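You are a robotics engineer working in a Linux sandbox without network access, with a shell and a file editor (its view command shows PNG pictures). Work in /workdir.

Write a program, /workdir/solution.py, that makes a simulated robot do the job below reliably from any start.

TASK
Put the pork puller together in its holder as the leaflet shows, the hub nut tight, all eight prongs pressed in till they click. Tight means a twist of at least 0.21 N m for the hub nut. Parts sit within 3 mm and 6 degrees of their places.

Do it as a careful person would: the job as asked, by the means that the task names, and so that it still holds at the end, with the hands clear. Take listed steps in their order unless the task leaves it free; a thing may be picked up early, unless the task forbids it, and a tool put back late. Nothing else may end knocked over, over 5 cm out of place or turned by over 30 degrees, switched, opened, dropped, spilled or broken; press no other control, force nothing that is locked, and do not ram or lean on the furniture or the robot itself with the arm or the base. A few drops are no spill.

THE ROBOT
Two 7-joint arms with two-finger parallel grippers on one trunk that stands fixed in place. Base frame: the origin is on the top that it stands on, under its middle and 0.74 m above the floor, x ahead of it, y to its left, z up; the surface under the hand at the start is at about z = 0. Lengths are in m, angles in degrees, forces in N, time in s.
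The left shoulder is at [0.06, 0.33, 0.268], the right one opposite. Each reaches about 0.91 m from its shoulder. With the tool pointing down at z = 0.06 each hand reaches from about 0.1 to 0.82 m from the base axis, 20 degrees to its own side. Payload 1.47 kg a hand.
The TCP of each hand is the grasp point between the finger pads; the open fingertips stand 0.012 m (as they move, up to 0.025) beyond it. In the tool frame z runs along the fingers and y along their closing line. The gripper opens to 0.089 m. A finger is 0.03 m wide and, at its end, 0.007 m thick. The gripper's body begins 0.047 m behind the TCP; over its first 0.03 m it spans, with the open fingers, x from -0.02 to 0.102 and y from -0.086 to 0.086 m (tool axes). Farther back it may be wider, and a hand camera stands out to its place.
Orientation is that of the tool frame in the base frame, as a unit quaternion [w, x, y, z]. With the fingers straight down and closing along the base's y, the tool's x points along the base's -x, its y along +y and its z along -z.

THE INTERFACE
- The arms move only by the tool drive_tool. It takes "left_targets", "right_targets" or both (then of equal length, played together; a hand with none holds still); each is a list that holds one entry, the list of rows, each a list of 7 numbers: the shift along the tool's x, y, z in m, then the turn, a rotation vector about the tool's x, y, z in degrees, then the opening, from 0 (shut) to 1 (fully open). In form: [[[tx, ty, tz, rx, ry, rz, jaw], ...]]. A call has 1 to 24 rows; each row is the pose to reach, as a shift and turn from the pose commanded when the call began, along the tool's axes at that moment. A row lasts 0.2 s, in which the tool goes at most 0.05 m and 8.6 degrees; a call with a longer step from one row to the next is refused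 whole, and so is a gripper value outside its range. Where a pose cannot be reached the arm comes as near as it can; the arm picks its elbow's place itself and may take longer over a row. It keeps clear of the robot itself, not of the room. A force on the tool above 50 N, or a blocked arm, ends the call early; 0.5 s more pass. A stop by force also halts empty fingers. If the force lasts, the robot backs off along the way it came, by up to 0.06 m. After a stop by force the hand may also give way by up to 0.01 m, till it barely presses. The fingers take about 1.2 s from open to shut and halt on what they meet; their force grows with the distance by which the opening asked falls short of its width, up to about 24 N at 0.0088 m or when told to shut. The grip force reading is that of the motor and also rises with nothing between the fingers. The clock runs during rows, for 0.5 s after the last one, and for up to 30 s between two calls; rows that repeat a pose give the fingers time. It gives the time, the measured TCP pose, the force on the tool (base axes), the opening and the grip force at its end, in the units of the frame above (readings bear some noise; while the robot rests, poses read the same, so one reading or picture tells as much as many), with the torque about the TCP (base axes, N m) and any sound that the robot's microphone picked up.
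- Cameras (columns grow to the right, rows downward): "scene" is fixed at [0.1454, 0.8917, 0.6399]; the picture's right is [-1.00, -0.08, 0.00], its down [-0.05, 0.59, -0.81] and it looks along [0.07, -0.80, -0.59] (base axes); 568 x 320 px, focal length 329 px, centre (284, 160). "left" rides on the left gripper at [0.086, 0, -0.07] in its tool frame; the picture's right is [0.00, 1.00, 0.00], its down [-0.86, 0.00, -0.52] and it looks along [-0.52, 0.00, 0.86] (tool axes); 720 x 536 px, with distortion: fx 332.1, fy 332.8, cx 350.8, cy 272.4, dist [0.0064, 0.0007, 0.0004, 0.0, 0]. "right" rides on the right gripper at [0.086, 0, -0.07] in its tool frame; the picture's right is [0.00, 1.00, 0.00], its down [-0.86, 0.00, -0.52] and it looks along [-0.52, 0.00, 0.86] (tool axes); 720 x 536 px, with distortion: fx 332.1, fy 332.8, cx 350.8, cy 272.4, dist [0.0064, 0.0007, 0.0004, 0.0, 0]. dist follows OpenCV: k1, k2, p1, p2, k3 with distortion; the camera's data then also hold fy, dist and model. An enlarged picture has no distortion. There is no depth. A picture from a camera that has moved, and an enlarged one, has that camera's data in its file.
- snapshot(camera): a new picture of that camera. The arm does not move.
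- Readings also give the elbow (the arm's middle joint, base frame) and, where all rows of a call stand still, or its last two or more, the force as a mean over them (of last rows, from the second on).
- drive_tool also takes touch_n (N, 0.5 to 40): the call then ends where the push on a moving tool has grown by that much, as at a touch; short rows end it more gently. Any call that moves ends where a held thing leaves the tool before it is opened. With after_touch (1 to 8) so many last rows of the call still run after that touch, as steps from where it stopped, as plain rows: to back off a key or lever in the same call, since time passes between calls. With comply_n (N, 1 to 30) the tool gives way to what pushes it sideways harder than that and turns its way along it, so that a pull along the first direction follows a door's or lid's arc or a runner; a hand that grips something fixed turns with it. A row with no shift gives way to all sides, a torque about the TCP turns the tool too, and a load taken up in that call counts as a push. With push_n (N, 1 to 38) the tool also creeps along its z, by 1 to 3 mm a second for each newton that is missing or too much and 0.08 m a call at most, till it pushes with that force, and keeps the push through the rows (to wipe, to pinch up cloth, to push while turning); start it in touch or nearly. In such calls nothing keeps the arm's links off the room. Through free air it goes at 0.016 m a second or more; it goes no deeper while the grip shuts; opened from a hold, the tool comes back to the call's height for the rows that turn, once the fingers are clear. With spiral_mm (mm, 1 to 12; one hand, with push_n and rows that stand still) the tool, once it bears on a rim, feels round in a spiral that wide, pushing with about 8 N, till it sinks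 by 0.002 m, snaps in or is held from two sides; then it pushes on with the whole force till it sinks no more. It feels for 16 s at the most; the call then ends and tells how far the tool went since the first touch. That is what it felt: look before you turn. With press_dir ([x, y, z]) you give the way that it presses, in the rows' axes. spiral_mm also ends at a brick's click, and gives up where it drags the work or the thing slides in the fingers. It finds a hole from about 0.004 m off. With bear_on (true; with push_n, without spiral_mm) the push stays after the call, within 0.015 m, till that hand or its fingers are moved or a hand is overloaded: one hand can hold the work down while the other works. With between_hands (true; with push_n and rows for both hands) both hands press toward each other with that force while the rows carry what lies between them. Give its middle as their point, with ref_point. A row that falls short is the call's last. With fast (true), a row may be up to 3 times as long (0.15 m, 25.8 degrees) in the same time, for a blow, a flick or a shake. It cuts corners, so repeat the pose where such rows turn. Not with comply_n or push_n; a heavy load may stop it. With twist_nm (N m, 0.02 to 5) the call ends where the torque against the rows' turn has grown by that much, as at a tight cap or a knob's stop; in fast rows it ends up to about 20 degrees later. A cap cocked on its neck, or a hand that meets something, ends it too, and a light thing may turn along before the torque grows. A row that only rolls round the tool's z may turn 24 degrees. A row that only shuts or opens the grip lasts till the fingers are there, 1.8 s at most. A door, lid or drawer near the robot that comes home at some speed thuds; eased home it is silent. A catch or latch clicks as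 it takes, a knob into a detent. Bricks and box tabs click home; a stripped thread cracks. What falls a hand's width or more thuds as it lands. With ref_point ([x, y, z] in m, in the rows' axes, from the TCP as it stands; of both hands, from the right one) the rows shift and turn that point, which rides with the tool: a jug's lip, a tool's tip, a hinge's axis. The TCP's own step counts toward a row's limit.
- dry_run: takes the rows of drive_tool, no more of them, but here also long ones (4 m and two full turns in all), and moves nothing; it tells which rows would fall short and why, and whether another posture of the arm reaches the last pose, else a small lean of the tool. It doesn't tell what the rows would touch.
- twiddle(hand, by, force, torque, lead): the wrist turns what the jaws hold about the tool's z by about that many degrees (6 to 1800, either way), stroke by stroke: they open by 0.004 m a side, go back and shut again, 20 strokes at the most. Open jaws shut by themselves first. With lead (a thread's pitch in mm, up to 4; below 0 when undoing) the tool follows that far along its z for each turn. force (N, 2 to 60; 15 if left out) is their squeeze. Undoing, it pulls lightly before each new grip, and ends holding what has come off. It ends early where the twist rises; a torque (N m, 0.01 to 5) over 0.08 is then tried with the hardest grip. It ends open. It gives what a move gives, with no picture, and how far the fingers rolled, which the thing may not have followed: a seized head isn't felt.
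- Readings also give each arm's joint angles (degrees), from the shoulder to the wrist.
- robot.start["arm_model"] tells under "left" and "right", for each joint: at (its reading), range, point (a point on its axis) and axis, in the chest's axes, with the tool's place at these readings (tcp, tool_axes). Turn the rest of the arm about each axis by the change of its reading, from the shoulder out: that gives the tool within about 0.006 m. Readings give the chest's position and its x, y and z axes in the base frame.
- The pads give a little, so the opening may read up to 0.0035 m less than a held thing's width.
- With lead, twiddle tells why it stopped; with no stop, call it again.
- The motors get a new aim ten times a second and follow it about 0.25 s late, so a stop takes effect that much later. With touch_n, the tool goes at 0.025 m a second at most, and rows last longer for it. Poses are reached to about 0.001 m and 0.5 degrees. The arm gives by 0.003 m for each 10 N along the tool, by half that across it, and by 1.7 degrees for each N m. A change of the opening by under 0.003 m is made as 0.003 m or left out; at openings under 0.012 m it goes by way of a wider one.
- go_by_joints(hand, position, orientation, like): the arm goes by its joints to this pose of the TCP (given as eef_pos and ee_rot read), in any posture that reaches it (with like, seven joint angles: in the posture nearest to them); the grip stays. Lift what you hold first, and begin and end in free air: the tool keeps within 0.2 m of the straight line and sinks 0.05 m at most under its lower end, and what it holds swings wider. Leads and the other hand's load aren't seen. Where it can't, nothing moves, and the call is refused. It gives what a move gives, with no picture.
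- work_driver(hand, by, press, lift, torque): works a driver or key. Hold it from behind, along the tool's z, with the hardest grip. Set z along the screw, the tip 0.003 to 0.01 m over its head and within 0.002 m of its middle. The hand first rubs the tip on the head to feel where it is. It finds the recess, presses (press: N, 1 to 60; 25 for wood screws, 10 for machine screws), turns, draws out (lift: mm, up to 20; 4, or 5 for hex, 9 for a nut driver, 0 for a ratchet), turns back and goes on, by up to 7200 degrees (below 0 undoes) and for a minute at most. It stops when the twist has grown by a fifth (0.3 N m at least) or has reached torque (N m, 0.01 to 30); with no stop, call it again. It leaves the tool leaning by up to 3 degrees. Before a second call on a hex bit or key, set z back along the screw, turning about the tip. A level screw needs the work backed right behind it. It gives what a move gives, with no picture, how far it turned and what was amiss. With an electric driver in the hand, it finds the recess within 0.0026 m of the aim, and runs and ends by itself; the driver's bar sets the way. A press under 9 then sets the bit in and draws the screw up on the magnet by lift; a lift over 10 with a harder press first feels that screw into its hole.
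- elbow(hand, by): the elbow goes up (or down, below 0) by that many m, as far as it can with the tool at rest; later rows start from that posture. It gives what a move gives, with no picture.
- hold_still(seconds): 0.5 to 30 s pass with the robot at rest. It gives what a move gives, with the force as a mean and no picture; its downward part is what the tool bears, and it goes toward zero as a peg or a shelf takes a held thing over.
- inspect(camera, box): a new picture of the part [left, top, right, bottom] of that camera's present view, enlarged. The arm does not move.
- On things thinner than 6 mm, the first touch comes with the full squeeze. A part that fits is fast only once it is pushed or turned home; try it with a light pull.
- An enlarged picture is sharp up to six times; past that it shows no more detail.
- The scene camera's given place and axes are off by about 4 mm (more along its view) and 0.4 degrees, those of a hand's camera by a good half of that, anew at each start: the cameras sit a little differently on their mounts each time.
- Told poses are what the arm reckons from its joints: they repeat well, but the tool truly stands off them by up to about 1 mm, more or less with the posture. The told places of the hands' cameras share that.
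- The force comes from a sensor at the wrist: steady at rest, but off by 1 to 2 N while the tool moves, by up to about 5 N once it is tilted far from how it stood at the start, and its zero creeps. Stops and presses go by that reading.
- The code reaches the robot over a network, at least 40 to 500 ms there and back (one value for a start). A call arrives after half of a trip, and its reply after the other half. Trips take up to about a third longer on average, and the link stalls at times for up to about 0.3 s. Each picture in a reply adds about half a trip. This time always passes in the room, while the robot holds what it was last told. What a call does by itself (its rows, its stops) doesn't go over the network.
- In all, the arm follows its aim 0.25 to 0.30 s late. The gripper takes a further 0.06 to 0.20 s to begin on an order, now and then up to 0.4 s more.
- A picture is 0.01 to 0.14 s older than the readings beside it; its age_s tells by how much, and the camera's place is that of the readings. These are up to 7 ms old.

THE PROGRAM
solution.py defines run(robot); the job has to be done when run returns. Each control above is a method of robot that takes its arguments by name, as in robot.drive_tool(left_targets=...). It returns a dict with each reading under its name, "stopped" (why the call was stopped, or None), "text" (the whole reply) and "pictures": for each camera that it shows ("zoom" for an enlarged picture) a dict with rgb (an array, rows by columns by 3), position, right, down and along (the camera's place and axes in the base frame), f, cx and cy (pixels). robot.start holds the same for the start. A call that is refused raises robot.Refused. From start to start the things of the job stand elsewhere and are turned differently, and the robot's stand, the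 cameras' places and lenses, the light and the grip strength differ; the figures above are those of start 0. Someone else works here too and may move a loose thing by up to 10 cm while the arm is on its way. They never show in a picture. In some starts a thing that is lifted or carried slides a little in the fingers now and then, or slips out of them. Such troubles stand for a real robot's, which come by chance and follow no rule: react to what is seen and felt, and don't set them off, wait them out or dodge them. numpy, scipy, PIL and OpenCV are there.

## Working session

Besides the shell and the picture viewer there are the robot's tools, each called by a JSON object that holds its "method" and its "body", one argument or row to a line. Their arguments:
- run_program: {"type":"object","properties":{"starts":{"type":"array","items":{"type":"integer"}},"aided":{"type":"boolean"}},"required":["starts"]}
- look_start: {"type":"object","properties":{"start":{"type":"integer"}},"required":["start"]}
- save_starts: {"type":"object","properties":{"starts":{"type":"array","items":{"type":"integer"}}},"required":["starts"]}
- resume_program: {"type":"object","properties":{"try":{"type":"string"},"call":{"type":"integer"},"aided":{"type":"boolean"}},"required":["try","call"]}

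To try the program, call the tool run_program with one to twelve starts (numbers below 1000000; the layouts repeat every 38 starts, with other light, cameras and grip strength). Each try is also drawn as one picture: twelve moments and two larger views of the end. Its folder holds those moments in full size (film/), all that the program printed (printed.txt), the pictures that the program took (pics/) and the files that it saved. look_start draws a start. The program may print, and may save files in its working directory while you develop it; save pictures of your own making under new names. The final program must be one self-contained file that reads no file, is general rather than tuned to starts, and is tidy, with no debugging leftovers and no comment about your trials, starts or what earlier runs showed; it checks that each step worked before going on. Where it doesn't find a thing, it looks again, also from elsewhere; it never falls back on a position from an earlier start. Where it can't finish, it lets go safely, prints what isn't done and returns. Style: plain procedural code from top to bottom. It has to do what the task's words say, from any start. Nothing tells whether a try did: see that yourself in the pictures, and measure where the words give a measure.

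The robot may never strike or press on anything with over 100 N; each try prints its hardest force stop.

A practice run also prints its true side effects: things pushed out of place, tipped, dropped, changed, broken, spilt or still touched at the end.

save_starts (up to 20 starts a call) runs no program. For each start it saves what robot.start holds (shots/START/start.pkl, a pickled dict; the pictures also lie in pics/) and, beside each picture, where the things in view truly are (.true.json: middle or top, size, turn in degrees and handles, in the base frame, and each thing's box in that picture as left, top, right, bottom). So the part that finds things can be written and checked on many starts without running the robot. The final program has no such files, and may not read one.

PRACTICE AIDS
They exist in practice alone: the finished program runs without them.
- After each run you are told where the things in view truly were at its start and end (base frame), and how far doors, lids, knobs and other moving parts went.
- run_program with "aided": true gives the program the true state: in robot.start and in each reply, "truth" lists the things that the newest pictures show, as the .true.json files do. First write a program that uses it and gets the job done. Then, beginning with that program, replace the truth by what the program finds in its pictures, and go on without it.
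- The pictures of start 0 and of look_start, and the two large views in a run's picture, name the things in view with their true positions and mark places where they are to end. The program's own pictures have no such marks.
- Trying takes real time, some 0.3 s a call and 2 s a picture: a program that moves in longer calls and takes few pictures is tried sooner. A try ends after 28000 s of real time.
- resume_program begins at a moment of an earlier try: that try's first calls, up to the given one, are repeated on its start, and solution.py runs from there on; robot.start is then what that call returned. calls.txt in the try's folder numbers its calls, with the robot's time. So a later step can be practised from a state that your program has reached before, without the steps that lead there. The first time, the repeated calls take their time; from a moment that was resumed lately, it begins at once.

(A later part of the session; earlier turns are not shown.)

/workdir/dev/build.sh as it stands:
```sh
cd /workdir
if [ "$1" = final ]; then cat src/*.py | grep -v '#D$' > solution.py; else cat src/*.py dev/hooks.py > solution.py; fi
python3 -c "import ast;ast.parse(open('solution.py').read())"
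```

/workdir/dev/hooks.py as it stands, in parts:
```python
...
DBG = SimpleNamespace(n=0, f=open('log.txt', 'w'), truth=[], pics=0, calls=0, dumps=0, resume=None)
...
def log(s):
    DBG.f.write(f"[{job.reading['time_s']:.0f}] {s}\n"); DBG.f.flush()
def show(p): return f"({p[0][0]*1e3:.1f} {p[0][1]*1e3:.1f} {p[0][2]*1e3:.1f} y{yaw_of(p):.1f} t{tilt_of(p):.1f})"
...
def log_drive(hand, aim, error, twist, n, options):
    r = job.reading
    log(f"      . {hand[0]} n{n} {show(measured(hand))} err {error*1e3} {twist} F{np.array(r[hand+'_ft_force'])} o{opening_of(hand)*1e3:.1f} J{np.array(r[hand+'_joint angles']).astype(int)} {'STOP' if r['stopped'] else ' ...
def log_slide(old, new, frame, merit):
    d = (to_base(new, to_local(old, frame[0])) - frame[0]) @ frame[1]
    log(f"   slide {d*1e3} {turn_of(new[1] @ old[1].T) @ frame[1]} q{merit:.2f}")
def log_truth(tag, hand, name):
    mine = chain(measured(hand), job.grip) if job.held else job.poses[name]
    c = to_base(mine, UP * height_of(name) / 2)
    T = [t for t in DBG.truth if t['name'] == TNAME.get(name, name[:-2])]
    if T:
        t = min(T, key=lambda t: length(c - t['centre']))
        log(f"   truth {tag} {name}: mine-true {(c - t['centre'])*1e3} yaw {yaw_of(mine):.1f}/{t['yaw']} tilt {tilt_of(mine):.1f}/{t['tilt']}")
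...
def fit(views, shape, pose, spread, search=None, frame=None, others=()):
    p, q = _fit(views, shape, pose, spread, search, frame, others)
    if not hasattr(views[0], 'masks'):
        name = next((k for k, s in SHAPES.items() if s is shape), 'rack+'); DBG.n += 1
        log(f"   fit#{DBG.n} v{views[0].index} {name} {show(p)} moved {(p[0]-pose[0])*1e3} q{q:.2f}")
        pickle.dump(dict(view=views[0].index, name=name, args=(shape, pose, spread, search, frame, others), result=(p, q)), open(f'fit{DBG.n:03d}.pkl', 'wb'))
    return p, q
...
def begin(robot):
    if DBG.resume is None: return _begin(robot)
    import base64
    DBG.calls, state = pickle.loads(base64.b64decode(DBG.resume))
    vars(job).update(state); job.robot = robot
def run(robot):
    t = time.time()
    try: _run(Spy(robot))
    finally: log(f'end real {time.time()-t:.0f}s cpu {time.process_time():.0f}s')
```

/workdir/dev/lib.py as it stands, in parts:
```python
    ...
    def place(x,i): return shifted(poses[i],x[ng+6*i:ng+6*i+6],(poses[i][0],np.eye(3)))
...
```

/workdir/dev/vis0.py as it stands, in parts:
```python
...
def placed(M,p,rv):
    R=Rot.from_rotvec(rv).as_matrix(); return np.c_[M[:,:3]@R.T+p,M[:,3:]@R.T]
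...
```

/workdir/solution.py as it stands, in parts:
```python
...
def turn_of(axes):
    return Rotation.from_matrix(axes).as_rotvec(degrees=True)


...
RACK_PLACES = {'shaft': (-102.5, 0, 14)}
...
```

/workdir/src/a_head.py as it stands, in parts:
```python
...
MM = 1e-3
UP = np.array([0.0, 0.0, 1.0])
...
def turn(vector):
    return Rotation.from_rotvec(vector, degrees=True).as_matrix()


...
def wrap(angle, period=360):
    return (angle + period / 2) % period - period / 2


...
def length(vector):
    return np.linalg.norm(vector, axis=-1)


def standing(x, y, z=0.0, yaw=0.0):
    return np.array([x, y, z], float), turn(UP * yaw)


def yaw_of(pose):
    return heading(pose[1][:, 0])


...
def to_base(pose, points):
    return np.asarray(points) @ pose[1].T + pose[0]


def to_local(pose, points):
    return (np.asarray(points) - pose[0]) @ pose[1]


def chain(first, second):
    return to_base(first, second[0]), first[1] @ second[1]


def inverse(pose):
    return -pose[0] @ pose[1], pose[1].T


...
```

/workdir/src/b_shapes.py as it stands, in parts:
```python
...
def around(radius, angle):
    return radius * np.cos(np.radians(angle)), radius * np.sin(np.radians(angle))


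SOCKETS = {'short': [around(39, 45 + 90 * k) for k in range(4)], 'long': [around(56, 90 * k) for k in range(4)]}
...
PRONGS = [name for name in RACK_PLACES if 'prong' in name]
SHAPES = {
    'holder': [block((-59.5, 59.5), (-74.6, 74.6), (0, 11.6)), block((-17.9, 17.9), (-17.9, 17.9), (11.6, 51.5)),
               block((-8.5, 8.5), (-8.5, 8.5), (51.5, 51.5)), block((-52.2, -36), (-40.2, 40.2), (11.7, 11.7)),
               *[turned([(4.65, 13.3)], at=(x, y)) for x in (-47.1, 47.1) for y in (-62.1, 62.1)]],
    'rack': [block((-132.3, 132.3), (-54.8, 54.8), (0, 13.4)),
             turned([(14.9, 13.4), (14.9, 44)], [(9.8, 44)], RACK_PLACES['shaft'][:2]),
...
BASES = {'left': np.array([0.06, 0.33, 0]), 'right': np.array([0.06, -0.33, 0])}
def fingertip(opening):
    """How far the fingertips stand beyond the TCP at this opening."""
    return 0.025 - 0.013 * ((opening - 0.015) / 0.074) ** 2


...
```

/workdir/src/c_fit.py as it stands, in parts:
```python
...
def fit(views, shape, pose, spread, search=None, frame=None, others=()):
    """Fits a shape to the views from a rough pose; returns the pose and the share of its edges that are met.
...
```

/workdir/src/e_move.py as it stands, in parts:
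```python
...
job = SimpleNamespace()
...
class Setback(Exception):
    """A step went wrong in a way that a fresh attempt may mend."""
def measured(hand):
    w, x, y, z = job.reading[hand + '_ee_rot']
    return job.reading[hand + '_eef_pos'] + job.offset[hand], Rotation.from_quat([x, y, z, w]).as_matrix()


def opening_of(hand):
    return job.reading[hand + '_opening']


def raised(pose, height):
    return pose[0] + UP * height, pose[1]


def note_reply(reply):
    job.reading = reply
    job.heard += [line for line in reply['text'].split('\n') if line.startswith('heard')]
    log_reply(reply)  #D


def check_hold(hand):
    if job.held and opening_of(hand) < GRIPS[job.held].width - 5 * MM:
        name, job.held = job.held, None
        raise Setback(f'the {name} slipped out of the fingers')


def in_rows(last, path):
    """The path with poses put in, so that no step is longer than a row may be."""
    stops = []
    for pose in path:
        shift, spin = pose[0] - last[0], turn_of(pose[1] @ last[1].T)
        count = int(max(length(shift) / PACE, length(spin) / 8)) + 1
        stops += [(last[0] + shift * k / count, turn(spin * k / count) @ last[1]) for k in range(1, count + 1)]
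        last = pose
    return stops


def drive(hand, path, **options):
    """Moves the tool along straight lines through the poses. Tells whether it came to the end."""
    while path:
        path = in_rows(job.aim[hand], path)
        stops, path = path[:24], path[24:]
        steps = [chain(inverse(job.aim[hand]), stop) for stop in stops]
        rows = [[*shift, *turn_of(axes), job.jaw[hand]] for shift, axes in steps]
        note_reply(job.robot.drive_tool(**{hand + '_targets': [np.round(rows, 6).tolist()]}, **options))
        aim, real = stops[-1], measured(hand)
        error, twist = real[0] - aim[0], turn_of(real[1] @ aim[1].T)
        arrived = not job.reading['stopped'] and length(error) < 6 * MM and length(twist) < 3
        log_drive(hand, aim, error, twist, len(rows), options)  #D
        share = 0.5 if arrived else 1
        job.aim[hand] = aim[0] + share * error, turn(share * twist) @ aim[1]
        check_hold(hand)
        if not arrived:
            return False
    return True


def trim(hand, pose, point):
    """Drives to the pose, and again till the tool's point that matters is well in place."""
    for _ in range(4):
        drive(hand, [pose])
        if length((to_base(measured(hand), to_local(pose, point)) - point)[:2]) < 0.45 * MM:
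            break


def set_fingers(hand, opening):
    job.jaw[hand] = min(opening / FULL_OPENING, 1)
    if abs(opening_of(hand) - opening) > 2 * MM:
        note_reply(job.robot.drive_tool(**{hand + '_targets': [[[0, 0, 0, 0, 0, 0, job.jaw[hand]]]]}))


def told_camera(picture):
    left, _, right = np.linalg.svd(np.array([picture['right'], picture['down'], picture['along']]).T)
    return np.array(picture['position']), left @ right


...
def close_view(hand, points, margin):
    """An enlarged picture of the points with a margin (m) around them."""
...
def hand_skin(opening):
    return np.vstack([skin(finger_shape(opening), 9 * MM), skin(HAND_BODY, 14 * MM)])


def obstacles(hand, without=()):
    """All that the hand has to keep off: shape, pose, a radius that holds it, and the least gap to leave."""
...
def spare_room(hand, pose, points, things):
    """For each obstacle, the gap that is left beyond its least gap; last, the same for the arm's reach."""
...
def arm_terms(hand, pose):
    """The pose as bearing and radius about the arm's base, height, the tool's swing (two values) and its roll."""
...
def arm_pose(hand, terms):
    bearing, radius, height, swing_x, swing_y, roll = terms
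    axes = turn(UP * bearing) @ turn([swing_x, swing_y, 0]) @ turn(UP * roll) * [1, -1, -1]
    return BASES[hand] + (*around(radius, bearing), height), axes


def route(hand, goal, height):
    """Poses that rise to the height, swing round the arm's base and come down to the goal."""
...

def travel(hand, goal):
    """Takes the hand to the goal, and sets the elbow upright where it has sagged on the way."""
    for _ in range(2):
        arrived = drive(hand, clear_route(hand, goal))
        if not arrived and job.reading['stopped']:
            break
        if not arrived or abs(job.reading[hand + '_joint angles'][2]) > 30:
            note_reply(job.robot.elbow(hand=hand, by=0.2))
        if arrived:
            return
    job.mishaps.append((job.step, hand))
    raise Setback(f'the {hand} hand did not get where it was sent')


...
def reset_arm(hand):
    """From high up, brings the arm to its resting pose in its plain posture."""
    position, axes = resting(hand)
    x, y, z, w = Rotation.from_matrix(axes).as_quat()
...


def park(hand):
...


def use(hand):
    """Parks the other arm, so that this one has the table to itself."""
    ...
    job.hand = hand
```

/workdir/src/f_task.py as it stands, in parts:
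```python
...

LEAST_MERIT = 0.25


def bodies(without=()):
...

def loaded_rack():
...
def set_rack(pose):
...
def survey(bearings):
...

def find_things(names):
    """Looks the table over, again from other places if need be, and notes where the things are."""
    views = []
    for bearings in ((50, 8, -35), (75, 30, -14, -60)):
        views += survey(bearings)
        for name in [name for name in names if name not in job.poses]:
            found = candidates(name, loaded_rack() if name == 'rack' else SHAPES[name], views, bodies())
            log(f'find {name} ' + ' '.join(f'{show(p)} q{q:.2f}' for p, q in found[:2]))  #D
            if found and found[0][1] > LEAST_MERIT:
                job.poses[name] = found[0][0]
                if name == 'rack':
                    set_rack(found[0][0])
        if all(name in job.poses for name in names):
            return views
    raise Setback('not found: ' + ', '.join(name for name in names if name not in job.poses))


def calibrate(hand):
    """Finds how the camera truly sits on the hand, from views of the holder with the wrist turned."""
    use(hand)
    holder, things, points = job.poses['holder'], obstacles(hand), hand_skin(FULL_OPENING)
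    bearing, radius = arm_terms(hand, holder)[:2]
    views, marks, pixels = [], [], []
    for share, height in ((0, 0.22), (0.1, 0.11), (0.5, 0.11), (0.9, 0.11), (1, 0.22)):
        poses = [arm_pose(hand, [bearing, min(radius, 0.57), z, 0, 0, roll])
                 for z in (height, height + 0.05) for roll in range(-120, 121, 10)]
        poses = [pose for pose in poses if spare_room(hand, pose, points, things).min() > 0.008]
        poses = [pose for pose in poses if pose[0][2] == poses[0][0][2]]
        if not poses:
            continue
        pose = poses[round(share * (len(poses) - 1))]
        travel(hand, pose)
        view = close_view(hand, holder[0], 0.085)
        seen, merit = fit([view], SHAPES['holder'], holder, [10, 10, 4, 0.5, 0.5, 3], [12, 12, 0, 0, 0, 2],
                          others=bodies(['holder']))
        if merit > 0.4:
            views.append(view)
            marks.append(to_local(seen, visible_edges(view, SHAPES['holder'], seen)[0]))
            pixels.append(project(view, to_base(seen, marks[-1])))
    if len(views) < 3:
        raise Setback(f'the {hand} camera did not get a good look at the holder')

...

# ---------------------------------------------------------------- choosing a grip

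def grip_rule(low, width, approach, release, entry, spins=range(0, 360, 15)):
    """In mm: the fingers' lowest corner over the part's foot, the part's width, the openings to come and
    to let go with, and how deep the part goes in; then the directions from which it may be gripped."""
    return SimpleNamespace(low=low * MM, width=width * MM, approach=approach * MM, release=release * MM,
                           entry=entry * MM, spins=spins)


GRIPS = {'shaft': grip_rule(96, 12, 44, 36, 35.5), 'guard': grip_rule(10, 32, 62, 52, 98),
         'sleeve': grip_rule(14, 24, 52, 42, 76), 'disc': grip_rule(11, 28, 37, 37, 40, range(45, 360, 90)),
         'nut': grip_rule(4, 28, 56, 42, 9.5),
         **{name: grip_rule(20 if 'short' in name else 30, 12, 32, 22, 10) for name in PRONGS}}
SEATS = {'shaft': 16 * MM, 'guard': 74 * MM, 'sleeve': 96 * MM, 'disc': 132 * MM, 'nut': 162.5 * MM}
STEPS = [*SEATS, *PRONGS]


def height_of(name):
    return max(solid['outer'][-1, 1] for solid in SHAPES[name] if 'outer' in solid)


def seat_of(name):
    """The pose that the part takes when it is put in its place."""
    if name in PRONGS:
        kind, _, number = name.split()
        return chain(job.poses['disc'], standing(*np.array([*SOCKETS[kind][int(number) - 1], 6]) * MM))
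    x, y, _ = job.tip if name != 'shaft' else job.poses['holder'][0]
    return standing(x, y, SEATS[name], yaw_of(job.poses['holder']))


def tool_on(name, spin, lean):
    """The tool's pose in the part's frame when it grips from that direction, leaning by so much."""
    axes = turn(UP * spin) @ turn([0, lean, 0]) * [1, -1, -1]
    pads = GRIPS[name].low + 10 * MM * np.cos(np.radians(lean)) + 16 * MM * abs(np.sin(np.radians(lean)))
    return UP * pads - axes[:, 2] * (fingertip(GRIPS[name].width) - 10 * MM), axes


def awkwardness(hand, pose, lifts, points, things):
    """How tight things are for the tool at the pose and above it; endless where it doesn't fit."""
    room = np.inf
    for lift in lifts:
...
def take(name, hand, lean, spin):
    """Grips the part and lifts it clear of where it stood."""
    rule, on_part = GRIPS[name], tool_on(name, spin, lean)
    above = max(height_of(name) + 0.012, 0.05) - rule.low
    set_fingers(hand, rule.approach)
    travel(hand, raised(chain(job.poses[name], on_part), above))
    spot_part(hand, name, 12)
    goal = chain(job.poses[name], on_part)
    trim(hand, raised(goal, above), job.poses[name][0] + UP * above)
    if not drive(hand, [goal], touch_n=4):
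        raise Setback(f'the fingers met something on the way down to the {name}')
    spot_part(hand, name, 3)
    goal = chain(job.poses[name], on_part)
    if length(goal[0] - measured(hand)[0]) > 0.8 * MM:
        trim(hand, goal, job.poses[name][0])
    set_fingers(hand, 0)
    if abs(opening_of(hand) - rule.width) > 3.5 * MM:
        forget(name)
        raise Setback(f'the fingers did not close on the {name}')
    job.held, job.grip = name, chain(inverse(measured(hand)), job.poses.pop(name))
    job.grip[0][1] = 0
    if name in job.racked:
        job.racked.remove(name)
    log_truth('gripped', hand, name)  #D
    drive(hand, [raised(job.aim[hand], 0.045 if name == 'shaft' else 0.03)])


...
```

```bash
cd /workdir
cp -r src /tmp/src_024
python3 - <<'E'
p='src/f_task.py'; s=open(p).read()
a=s.index("# ---------------------------------------------------------------- choosing a grip")
head=s[:a]
head=head.replace('''def find_things(names):
    """Looks the table over, again from other places if need be, and notes where the things are."""
    views = []
    for bearings in ((50, 8, -35), (75, 30, -14, -60)):
        views += survey(bearings)
        for name in [name for name in names if name not in job.poses]:
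''','''def find_things(needed):
    """Looks the table over, again from other places if need be, and notes where the loose things are."""
    views = []
    for bearings in ((50, 8, -35), (70, 30, -14, -60)):
        views += survey(bearings)
        for name in [name for name in THINGS if name not in job.poses]:
''').replace('''        if all(name in job.poses for name in names):
            return views
    raise Setback('not found: ' + ', '.join(name for name in names if name not in job.poses))''','''        if all(name in job.poses for name in THINGS + needed):
            break
    missing = [name for name in needed if name not in job.poses]
    if missing:
        raise Setback('not found: ' + ', '.join(missing))''')
head=head.replace("LEAST_MERIT = 0.25\n","THINGS = ['leaflet', 'holder', 'rack', 'guard', 'disc', 'sleeve', 'nut']\nFAR_MERIT = 0.28\nNEAR_MERIT = 0.36\n").replace("found[0][1] > LEAST_MERIT","found[0][1] > FAR_MERIT")
head=head.replace('''        poses = [pose for pose in poses if pose[0][2] == poses[0][0][2]]
        if not poses:
            continue
        pose = poses[round(share * (len(poses) - 1))]
        travel(hand, pose)
''','''        poses = [pose for pose in poses if pose[0][2] == poses[0][0][2]]
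        poses = [poses[k] for k in np.argsort(abs(np.linspace(0, 1, len(poses)) - share))]
        pose = next((pose for pose in poses if in_reach(hand, pose)), None)
        if pose is None:
            continue
        travel(hand, pose)
''')
body='''# ---------------------------------------------------------------- choosing a grip

def grip_rule(low, width, approach, release, entry, spins=range(0, 360, 15)):
    """In mm: the fingers' lowest corner over the part's foot, the part's width, the openings to come and
    to let go with, and how deep the part goes in; then the directions from which it may be gripped."""
    return SimpleNamespace(low=low * MM, width=width * MM, approach=approach * MM, release=release * MM,
                           entry=entry * MM, spins=spins)


GRIPS = {'shaft': grip_rule(96, 12, 44, 36, 35.5), 'guard': grip_rule(10, 32, 62, 52, 98),
         'sleeve': grip_rule(14, 24, 52, 42, 76), 'disc': grip_rule(11, 28, 37, 37, 40, range(45, 360, 90)),
         'nut': grip_rule(4, 28, 56, 42, 9.5),
         **{name: grip_rule(20 if 'short' in name else 30, 12, 32, 22, 10) for name in PRONGS}}
SEATS = {'shaft': 16 * MM, 'guard': 74 * MM, 'sleeve': 96 * MM, 'disc': 132 * MM, 'nut': 162.5 * MM}
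STEPS = [*SEATS, *PRONGS]
NUT_DOWN = 156 * MM


def height_of(name):
    return max(solid['outer'][-1, 1] for solid in SHAPES[name] if 'outer' in solid)


def radius_of(name):
    return max(solid['outer'][:, 0].max() for solid in SHAPES[name] if 'outer' in solid)


def seat_of(name):
    """The pose that the part takes when it is put in its place."""
    if name in PRONGS:
        kind, _, number = name.split()
        return chain(job.poses['disc'], standing(*np.array([*SOCKETS[kind][int(number) - 1], 6]) * MM))
    base = job.poses['holder'][0] if name == 'shaft' else to_base(job.poses['shaft'], UP * height_of('shaft'))
    return standing(*base[:2], SEATS[name], yaw_of(job.poses['holder']))


def set_disc(pose):
    job.poses['disc'] = pose
    job.poses.update({name: seat_of(name) for name in PRONGS if name in job.placed})


def tool_on(name, spin, lean):
    """The tool's pose in the part's frame when it grips from that direction, leaning by so much."""
    axes = turn(UP * spin) @ turn([0, lean, 0]) * [1, -1, -1]
    pads = GRIPS[name].low + 10 * MM * np.cos(np.radians(lean)) + 16 * MM * abs(np.sin(np.radians(lean)))
    return UP * pads - axes[:, 2] * (fingertip(GRIPS[name].width) - 10 * MM), axes


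def awkwardness(hand, pose, lifts, points, things):
    """How tight things are for the tool at the pose and above it; endless where it doesn't fit."""
    room = np.inf
    for lift in lifts:
        room = np.minimum(room, spare_room(hand, raised(pose, lift), points, things))
        if room.min() < 0:
            return np.inf
    return 10 * (np.maximum(1 - room / 0.025, 0) ** 2).sum() + (arm_terms(hand, pose)[5] / 90) ** 2


def grip_plans(name):
    """Hands, leans, and spins about the part at its pick-up and at its seat; those with most room first."""
    rule, here, seat = GRIPS[name], job.poses[name], seat_of(name)
    period = 90 if name in ('shaft', 'disc') else 15
    coming, leaving, plans = hand_skin(rule.approach), hand_skin(rule.release), []
    for lean in (0, 10, 20, 30, -12, -45):
        for hand in BASES:
            around_part = obstacles(hand, [name])
            around_seat = obstacles(hand, [name] + ([] if name in PRONGS else list(SEATS)))
            picks = {spin: awkwardness(hand, chain(here, tool_on(name, spin, lean)), (0, 0.03, 0.07), coming, around_part)
                     for spin in rule.spins}
            if min(picks.values()) == np.inf:
                continue
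            puts = {spin: awkwardness(hand, chain(seat, tool_on(name, spin, lean)), (0, rule.entry + 0.03), leaving,
                                      around_seat) for spin in rule.spins}
            reach = length(here[0] - BASES[hand]) ** 2 + length(seat[0] - BASES[hand]) ** 2
            cost = abs(lean) / 3 + 5 * reach + 10 * job.mishaps.count((name, hand))
            plans += [(picks[a] + puts[b] + cost, hand, lean, a, b)
                      for a in picks for b in puts if (a - b) % period == 0]
    log(f'plans {name} {min(plans, default=0)}')  #D
    return [plan[1:] for plan in sorted(plans) if plan[0] < np.inf]


def choose_grip(name):
    """The best plan in which the robot itself finds both ends in reach."""
    answers = {}
    for hand, lean, pick_spin, put_spin in grip_plans(name):
        use(hand)
        for end, spin, pose in (('pick', pick_spin, job.poses[name]), ('put', put_spin, seat_of(name))):
            if (hand, lean, end, spin) not in answers:
                answers[hand, lean, end, spin] = in_reach(hand, chain(pose, tool_on(name, spin, lean)))
            if not answers[hand, lean, end, spin]:
                break
        else:
            log(f'plan {hand} {lean} {pick_spin} {put_spin} after {len(answers)}')  #D
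            return hand, lean, pick_spin, put_spin
    raise Setback(f'no way to reach the {name}')


# ---------------------------------------------------------------- taking a part

def lose(name):
    """Forgets where a thing was, and gives up the attempt."""
    for lost in [name, *job.racked] if name == 'rack' else [name]:
        job.poses.pop(lost, None)
    if name in job.racked:
        job.racked.remove(name)
    raise Setback(f'the {name} is not where it was')


def spot_part(hand, name, search):
    """Measures the part where it is thought to stand, with the rack if it stands in that."""
    pose = job.poses[name]
    ends = to_base(pose, [0 * UP, height_of(name) * UP])
    if name in job.racked:
        view = close_view(hand, ends, 0.03 + search * MM)
        ranges = [search, search, 0, 0, 0, search / 4]
        rack, merit = fit([view], loaded_rack(), job.poses['rack'], ranges, ranges, (pose[0], np.eye(3)),
                          bodies(['rack', *job.racked]))
        if merit < FAR_MERIT:
            lose('rack')
        set_rack(rack)
        _, merit = fit([view], SHAPES[name], job.poses[name], [0.3, 0.3, 0.3, 0.3, 0.3, 0], others=bodies([name]))
    else:
        view = close_view(hand, ends, radius_of(name) + (search + 4) * MM)
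        spin = search / 2 * (name == 'disc')
        job.poses[name], merit = fit([view], SHAPES[name], pose, [search, search, 0.5, 0, 0, spin],
                                     [search, search, 0, 0, 0, spin], others=bodies([name]))
    if merit < NEAR_MERIT:
        lose(name)


def take(name, hand, lean, spin):
    """Grips the part and lifts it a little."""
    rule, on_part = GRIPS[name], tool_on(name, spin, lean)
    tallest = max(height_of(other) for other in (job.racked if name in job.racked else [name]))
    above = max(tallest + 0.012, 0.05) - rule.low
    set_fingers(hand, rule.approach)
    travel(hand, raised(chain(job.poses[name], on_part), above))
    spot_part(hand, name, 12)
    goal = chain(job.poses[name], on_part)
    trim(hand, raised(goal, above), job.poses[name][0] + UP * above)
    if not drive(hand, [goal], touch_n=4):
        raise Setback(f'the fingers did not get down to the {name}')
    spot_part(hand, name, 3)
    goal = chain(job.poses[name], on_part)
    if length(goal[0] - measured(hand)[0]) > 0.8 * MM:
        trim(hand, goal, job.poses[name][0])
    set_fingers(hand, 0)
    width = opening_of(hand)
    if abs(width - rule.width) > 3.5 * MM:
        raise Setback(f'the fingers did not close on the {name}')
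    job.held, job.grip = name, chain(inverse(measured(hand)), job.poses[name])
    job.grip[0][1] = 0
    log_truth('gripped', hand, name)  #D
    drive(hand, [raised(job.aim[hand], 0.03 if name == 'shaft' else 0.008)])
    if opening_of(hand) < width - 1.5 * MM:
        job.held = None
        raise Setback(f'the {name} slid through the fingers')


# ---------------------------------------------------------------- putting a part in

def spot_held(hand, view, slides=(0,)):
    """Measures how the held part now sits in the fingers, trying it slid down by so many mm."""
    name, tool = job.held, measured(hand)
    pads = to_base(tool, UP * 0.012), tool[1]
    twist = 3 * (name == 'disc')
    pose, merit = max((fit([view], SHAPES[name], raised(chain(tool, job.grip), -slide * MM), [2, 0.7, 2, 0.5, 2, twist],
                           [4, 1.2, 8, 0, 6, twist], pads, bodies()) for slide in slides), key=lambda entry: entry[1])
    log_slide(chain(tool, job.grip), pose, pads, merit)  #D
    if merit > FAR_MERIT:
        job.grip = chain(inverse(tool), pose)


def held_view(hand, points=()):
    name, part = job.held, chain(measured(hand), job.grip)
    return close_view(hand, [part[0], to_base(part, UP * height_of(name)), *points], max(radius_of(name) + 2 * MM, 0.025))


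def spot_seat(hand, view, name):
    """Measures the holder, the shaft's tip or the disc anew, whichever is to take the part."""
    base = 'holder' if name == 'shaft' else 'disc' if name in PRONGS else 'shaft'
    others = bodies([base]) + [(SHAPES[name], chain(measured(hand), job.grip))]
    frame = (seat_of(name)[0] + UP * GRIPS[name].entry, np.eye(3))
    spread = [1.5, 1.5, 0.7, 0, 0, 0.2] if base == 'holder' else [1.5, 1.5, 0.7, 0.3, 0.3, 1.5 * (base == 'disc')]
    pose, merit = fit([view], SHAPES[base], job.poses[base], spread, [3, 3, 0, 0, 0, 0], frame, others)
    if base != 'disc':
        if merit > NEAR_MERIT:
            job.poses[base] = pose
        return
    if merit < NEAR_MERIT:
        pose, merit = max((fit([view], SHAPES[base], chain(job.poses[base], standing(0, 0, 0, yaw)), [2, 2, 0.7, 0, 0, 5],
                               [3, 3, 0, 0, 0, 6], others=others) for yaw in range(-40, 41, 10)), key=lambda entry: entry[1])
    if merit < NEAR_MERIT:
        raise Setback(f'the socket for the {name} cannot be made out')
    set_disc(pose)


def push(hand, force, shifts=np.zeros((5, 3)), **options):
    """Pushes straight down with the force while the tool goes through the shifts."""
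    axes = job.aim[hand][1]
    rows = [[*np.round(shift @ axes, 6).tolist(), 0, 0, 0, job.jaw[hand]] for shift in shifts]
    note_reply(job.robot.drive_tool(**{hand + '_targets': [rows]}, push_n=force, press_dir=(-UP @ axes).tolist(), **options))
    log(f'   push {force} {show(measured(hand))} F{job.reading[hand + "_ft_force"]} {job.heard}')  #D
    job.aim[hand] = measured(hand)
    check_hold(hand)


def clicked():
    return any('snap' in sound or 'click' in sound for sound in job.heard)


def press_home(hand, forces):
    """Presses on a prong, harder and harder and rocking it a little, till it clicks; then eases off.

    Under load the arm bends away from its base, so it is led toward the base by as much.
    """
    inward = (BASES[hand] - job.aim[hand][0]) * [1, 1, 0]
    lead = 0.17 * MM * np.outer([0.25, 0.5, 0.75, 1, 1], inward / length(inward))
    loops = [(*around(1.2 * MM * (1 + k // 8), 45 * k), 0) for k in range(16)] + [(0, 0, 0)] * 2
    last = 0
    for force in forces:
        if not clicked():
            push(hand, force, lead * (force - last))
            last = force
        if not clicked():
            push(hand, force, np.array(loops))
    push(hand, 1, -lead * last)


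def set_upright(name, hand):
    """Leads a clicked prong back to its place over the holder, since the shaft tilts and turns in its play."""
    holder, disc = job.poses['holder'], job.poses['disc']
    askew = wrap(yaw_of(disc) - yaw_of(holder), 90)
    set_disc(standing(*holder[0][:2], disc[0][2], yaw_of(disc) - askew * (abs(askew) < 5)))
    shift = (seat_of(name)[0] - chain(measured(hand), job.grip)[0]) * [1, 1, 0]
    log(f'   upright {shift / MM}')  #D
    if length(shift) < 5 * MM:
        drive(hand, [(job.aim[hand][0] + shift, job.aim[hand][1])])


def put(name, hand, spin):
    """Carries the held part to its place, sets it in turned by the spin, and lets go.

    The guard slides the last bit by itself, as the hand would meet the shaft's tip.
    """
    rule = GRIPS[name]
    short = 24 * MM if name == 'guard' else 0

    def tool_at(height):
        return chain(chain(seat_of(name), standing(0, 0, height, spin)), inverse(job.grip))

    def is_in():
        depth = rule.entry - to_local(seat_of(name), chain(measured(hand), job.grip)[0])[2]
        log(f'   depth {depth / MM:.1f} of {rule.entry / MM:.1f}')  #D
        return depth > max(rule.entry - short - 6 * MM, 5 * MM)

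    travel(hand, tool_at(rule.entry + 0.03))
    for _ in range(3):
        mouth = seat_of(name)[0] + UP * rule.entry
        view = held_view(hand, [mouth])
        spot_held(hand, view)
        if name not in ('guard', 'disc'):
            spot_seat(hand, view, name)
        log_truth('above', hand, name)  #D
        trim(hand, tool_at(rule.entry + 4 * MM), mouth)
        drive(hand, [tool_at(short or -2 * MM)], touch_n=4)
        if is_in():
            break
        push(hand, 6, spiral_mm=3)
        if is_in():
            break
        drive(hand, [tool_at(rule.entry + 0.03)])
    else:
        raise Setback(f'the {name} does not go in')
    if name in PRONGS:
        press_home(hand, [15])
        if clicked():
            set_upright(name, hand)
    elif job.reading[hand + '_ft_force'][2] > 4:
        push(hand, 1)
    job.held, job.poses[name] = None, chain(seat_of(name), standing(0, 0, 0, spin))
    set_fingers(hand, rule.release)
    drive(hand, [raised(job.aim[hand], max(height_of(name), 0 if name in PRONGS else rule.entry - short) - rule.low + 0.012)])
'''
open('/tmp/body.py','w').write(head+body)
E
```

```text
(no output)
```

```bash
cd /workdir; python3 - <<'E'
s=open('/tmp/body.py').read()
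s=s.replace('''    job.held, job.grip = name, chain(inverse(measured(hand)), job.poses[name])
    job.grip[0][1] = 0
    log_truth('gripped', hand, name)  #D
    drive(hand, [raised(job.aim[hand], 0.03 if name == 'shaft' else 0.008)])
    if opening_of(hand) < width - 1.5 * MM:
        job.held = None
        raise Setback(f'the {name} slid through the fingers')
''','''    job.held, job.grip = name, chain(inverse(measured(hand)), job.poses[name])
    job.origin = job.poses.pop(name), name in job.racked
    job.racked = [other for other in job.racked if other != name]
    job.grip[0][1] = 0
    log_truth('gripped', hand, name)  #D
    drive(hand, [raised(job.aim[hand], 0.045 if name == 'shaft' else 0.03)])
    if opening_of(hand) < width - 1.5 * MM:
        set_back(hand)
        raise Setback(f'the {name} slid through the fingers')


def set_back(hand):
    """Lowers the held part, which is over the place that it came from, till it stands, and lets go."""
    drive(hand, [chain(job.origin[0], inverse(job.grip))], touch_n=3)
    opening = GRIPS[job.held].release
    note_release()
    set_fingers(hand, opening)
''').replace('"""Grips the part and lifts it a little."""','"""Grips the part and lifts it clear of where it stood."""')
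s=s.replace('''    travel(hand, tool_at(rule.entry + 0.03))
    for _ in range(3):''','''    spot_held(hand, held_view(hand, [chain(measured(hand), job.grip)[0] - 0.03 * UP]), (0, 14, 28, 42))
    travel(hand, tool_at(rule.entry + 0.03))
    for _ in range(3):''').replace('''        view = held_view(hand, [mouth])
        spot_held(hand, view)
''','''        view = held_view(hand, [mouth])
        spot_held(hand, view, (0, 14))
''')
s+='''

def measure_seated(name, hand, heights=(0,)):
    """Measures a placed part, trying it so many mm higher; returns its pose, or None if it isn't there."""
    pose = job.poses[name]
    ends = to_base(pose, [0 * UP, (height_of(name) + max(heights) * MM) * UP])
    view = close_view(hand, ends, max(radius_of(name) + 2 * MM, 0.03))
    spin = 3 * (name == 'disc')
    seen, merit = max((fit([view], SHAPES[name], raised(pose, height * MM), [0.5, 0.5, 3, 0.5, 0.5, spin],
                           [0, 0, 8, 0, 0, spin], others=bodies([name])) for height in heights), key=lambda entry: entry[1])
    log_truth('placed', hand, name)  #D
    return seen if merit > NEAR_MERIT else None


def check_seat(name, hand):
    """Makes sure that the part is down on its seat; if it hangs above that, it is to be taken again."""
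    seen = measure_seated(name, hand, (0, 14, 28))
    if seen is None:
        lose(name)
    if seen[0][2] > SEATS[name] + 3 * MM:
        job.poses[name] = seen
        raise Setback(f'the {name} has not gone down to its seat')
    if name == 'disc':
        job.poses[name] = standing(*job.poses[name][0], yaw_of(seen))


# ---------------------------------------------------------------- making it fast

def onto_nut(hand):
    """Brings the open fingers round the nut, upright and with the wrist in the middle of its range."""
    def tool_at(height):
        return arm_pose(hand, [*arm_terms(hand, raised(chain(job.poses['nut'], tool_on('nut', 0, 0)), height))[:5], 0])

    set_fingers(hand, GRIPS['nut'].release)
    travel(hand, tool_at(0.025))
    seen = measure_seated('nut', hand)
    if seen is None:
        job.placed.remove('nut')
        lose('nut')
    job.poses['nut'] = standing(*seen[0])
    trim(hand, tool_at(0.025), seen[0] + 0.025 * UP)
    if not drive(hand, [tool_at(0)], touch_n=4):
        raise Setback('the fingers did not get down to the nut')


def off_nut(hand):
    job.aim[hand] = measured(hand)
    set_fingers(hand, GRIPS['nut'].release)
    drive(hand, [raised(job.aim[hand], 0.03)])


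def stands_twist(hand):
    """Turns the nut on with the hardest grip, and tells whether it stands a good deal more than is asked."""
    set_fingers(hand, 0)
    rows = [[0, 0, 0, 0, 0, 1.5 * k, 0] for k in range(1, 25)]
    note_reply(job.robot.drive_tool(**{hand + '_targets': [rows]}, twist_nm=0.26))
    return 'torque grew' in (job.reading['stopped'] or '')


def tighten(hand):
    """Runs the nut down and tightens it. Where it binds before it is down, it is backed off and started again."""
    stopped = False
    for _ in range(9):
        onto_nut(hand)
        down = job.poses['nut'][0][2] < NUT_DOWN + 2 * MM
        if stopped and down and stands_twist(hand):
            off_nut(hand)
            return
        if stopped and not down:
            note_reply(job.robot.twiddle(hand=hand, by=-200, force=24, lead=-1.25))
            stopped = False
        else:
            note_reply(job.robot.twiddle(hand=hand, by=1800, force=15, torque=0.3, lead=1.25))
            stopped = bool(job.reading['stopped'])
        log('   twiddle ' + job.reading['text'].split('fingers rolled')[-1].replace('\\n', ' ') + show(measured(hand)))  #D
        off_nut(hand)
    raise Setback('the nut does not get tight')


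def press_tip(name, hand):
    """Presses a prong that stands in its socket home with the shut fingertips."""
    top = to_base(job.poses[name], UP * height_of(name))
    goal = top + 0.025 * UP, arm_pose(hand, arm_terms(hand, measured(hand)) * [1, 1, 1, 0, 0, 1])[1]
    travel(hand, raised(goal, 0.015))
    set_fingers(hand, 0)
    trim(hand, raised(goal, 0.008), top + 0.008 * UP)
    if drive(hand, [raised(goal, -0.004)], touch_n=3):
        job.placed.remove(name)
        lose(name)
    press_home(hand, [18, 26, 34])
    drive(hand, [raised(job.aim[hand], 0.02)])
    if not clicked():
        raise Setback(f'the {name} did not click')


# ---------------------------------------------------------------- the job

def fit_part(name):
    """Does what is left to do for the part."""
    if name not in job.placed:
        if not job.held:
            if name not in job.poses:
                find_things(['rack' if name in job.racked else name])
            hand, lean, pick_spin, put_spin = choose_grip(name)
            job.spin, job.heard = put_spin - pick_spin, []
            take(name, hand, lean, pick_spin)
        put(name, job.hand, job.spin)
        if name not in PRONGS:
            check_seat(name, job.hand)
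        job.placed.append(name)
    if name == 'nut':
        tighten(job.hand)
    if name in PRONGS and not clicked():
        press_tip(name, job.hand)


def get_ready():
    for hand in BASES:
        drive(hand, [raised(job.aim[hand], 0.38 - job.aim[hand][0][2])])
    for hand in BASES:
        reset_arm(hand)
    find_things(['leaflet', 'holder', 'rack'])
    for hand in ('right', 'left'):
        if hand not in job.calibrated:
            calibrate(hand)


def back_off():
    """Lets go of anything but the part that is being carried, and lifts the hand."""
    hand = job.hand
    if not job.held and job.jaw[hand] == 0:
        set_fingers(hand, opening_of(hand) + 0.012)
    job.aim[hand] = measured(hand)
    drive(hand, [raised(job.aim[hand], np.clip(0.37 - job.aim[hand][0][2], 0, 0.06))])


def persist(tries, action, *arguments):
    """Does the action, afresh after each setback; tells whether it came through."""
    for attempt in range(tries):
        try:
            if attempt:
                back_off()
            action(*arguments)
            return True
        except (Setback, job.robot.Refused) as trouble:
            print(f'Setback: {trouble}')
            log(f'SETBACK {trouble}')  #D
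    return False


def leave():
    """Puts back what may still be held, and takes both hands clear."""
    if job.held:
        travel(job.hand, raised(chain(job.origin[0], inverse(job.grip)), 0.05))
        set_back(job.hand)
    back_off()
    for hand in sorted(BASES, key=lambda hand: hand != job.hand):
        park(hand)


def begin(robot):
    job.robot, job.reading, job.heard, job.mishaps = robot, robot.start, [], []
    job.poses, job.racked, job.calibrated, job.placed, job.done = {}, list(RACK_PLACES), [], [], []
    job.held, job.step, job.hand = None, None, 'left'
    job.offset = {hand: np.zeros(3) for hand in BASES}
    job.mount_error = {hand: standing(0, 0) for hand in BASES}
    job.jaw = {hand: 1 for hand in BASES}
    job.aim = {hand: measured(hand) for hand in BASES}
    job.camera = {}
    for hand in BASES:
        picture = robot.start['pictures'][hand]
        job.camera[hand] = (chain(inverse(measured(hand)), told_camera(picture)), picture['f'],
                            (picture['cx'], picture['cy']), np.array(picture['rgb'].shape[1::-1]))


def run(robot):
    begin(robot)
    if persist(3, get_ready):
        for job.step in STEPS:
            if job.step in job.done: continue  #D
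            if not persist(7, fit_part, job.step):
                break
            job.done.append(job.step)
    if not persist(3, leave):
        print('Not done: taking the hands clear')
    undone = [name for name in STEPS if name not in job.done]
    print('Not done: ' + ', '.join(undone) if undone else 'The pork puller is together: nut tight, eight prongs clicked in.')
'''
open('src/f_task.py','w').write(s)

p='src/e_move.py'; s=open(p).read()
a=s.index("def check_hold"); b=s.index("def in_rows")
s=s[:a]+'''def note_release():
    """The held part is gone from the fingers; it will first be looked for where it came from."""
    job.poses[job.held], racked = job.origin
    job.racked += [job.held] * racked
    job.held = None


def check_hold(hand):
    name = job.held
    if name and hand == job.hand and opening_of(hand) < 3 * MM:
        note_release()
        raise Setback(f'the {name} slipped out of the fingers')


def rows_for(hand, poses):
    steps = [chain(inverse(job.aim[hand]), pose) for pose in poses]
    return {hand + '_targets': [[[*np.round([*shift, *turn_of(axes)], 6).tolist(), job.jaw[hand]] for shift, axes in steps]]}


'''+s[b:]
s=s.replace('''        steps = [chain(inverse(job.aim[hand]), stop) for stop in stops]
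        rows = [[*shift, *turn_of(axes), job.jaw[hand]] for shift, axes in steps]
        note_reply(job.robot.drive_tool(**{hand + '_targets': [np.round(rows, 6).tolist()]}, **options))
''','''        note_reply(job.robot.drive_tool(**rows_for(hand, stops), **options))
''').replace("log_drive(hand, aim, error, twist, len(rows), options)","log_drive(hand, aim, error, twist, len(stops), options)")
s=s.replace('''        note_reply(job.robot.drive_tool(**{hand + '_targets': [[[0, 0, 0, 0, 0, 0, job.jaw[hand]]]]}))''','''        note_reply(job.robot.drive_tool(**rows_for(hand, [job.aim[hand]])))''')
s=s.replace('''def travel(hand, goal):''','''def in_reach(hand, goal):
    """Asks the robot whether the hand can come down to the goal, and a little beyond."""
    path = route(hand, raised(goal, -3 * MM), max(goal[0][2] + 0.06, 0.25))
    return 'fall short' not in job.robot.dry_run(**rows_for(hand, path[::-(len(path) // 24 + 1)][::-1]))['text']


def travel(hand, goal):''')
open(p,'w').write(s)
p='dev/hooks.py'; s=open(p).read()
s=s.replace("    vars(job).update(state); job.robot = robot\n","    vars(job).update(state); job.robot = robot\n_get_ready = get_ready\ndef get_ready():\n    if DBG.resume is None: _get_ready()\n")
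s=s.replace("name = next((k for k, s in SHAPES.items() if s is shape), 'rack+')","name = next((k for k, s in SHAPES.items() if s is shape), 'rack+')")
open(p,'w').write(s)
E
sh dev/build.sh; python3 -m pyflakes solution.py 2>/dev/null | head; grep -n "job.tip\|LEAST_MERIT\|forget" solution.py
```

```text
(no output)
```

```bash
cd /workdir; ls; wc -l src/*.py dev/hooks.py
```

```text
dev
pics
runs
shots
solution.py
src
start0
   83 src/a_head.py
   47 src/b_shapes.py
  222 src/c_fit.py
  116 src/d_find.py
  318 src/e_move.py
  578 src/f_task.py
   70 dev/hooks.py
 1434 total
```

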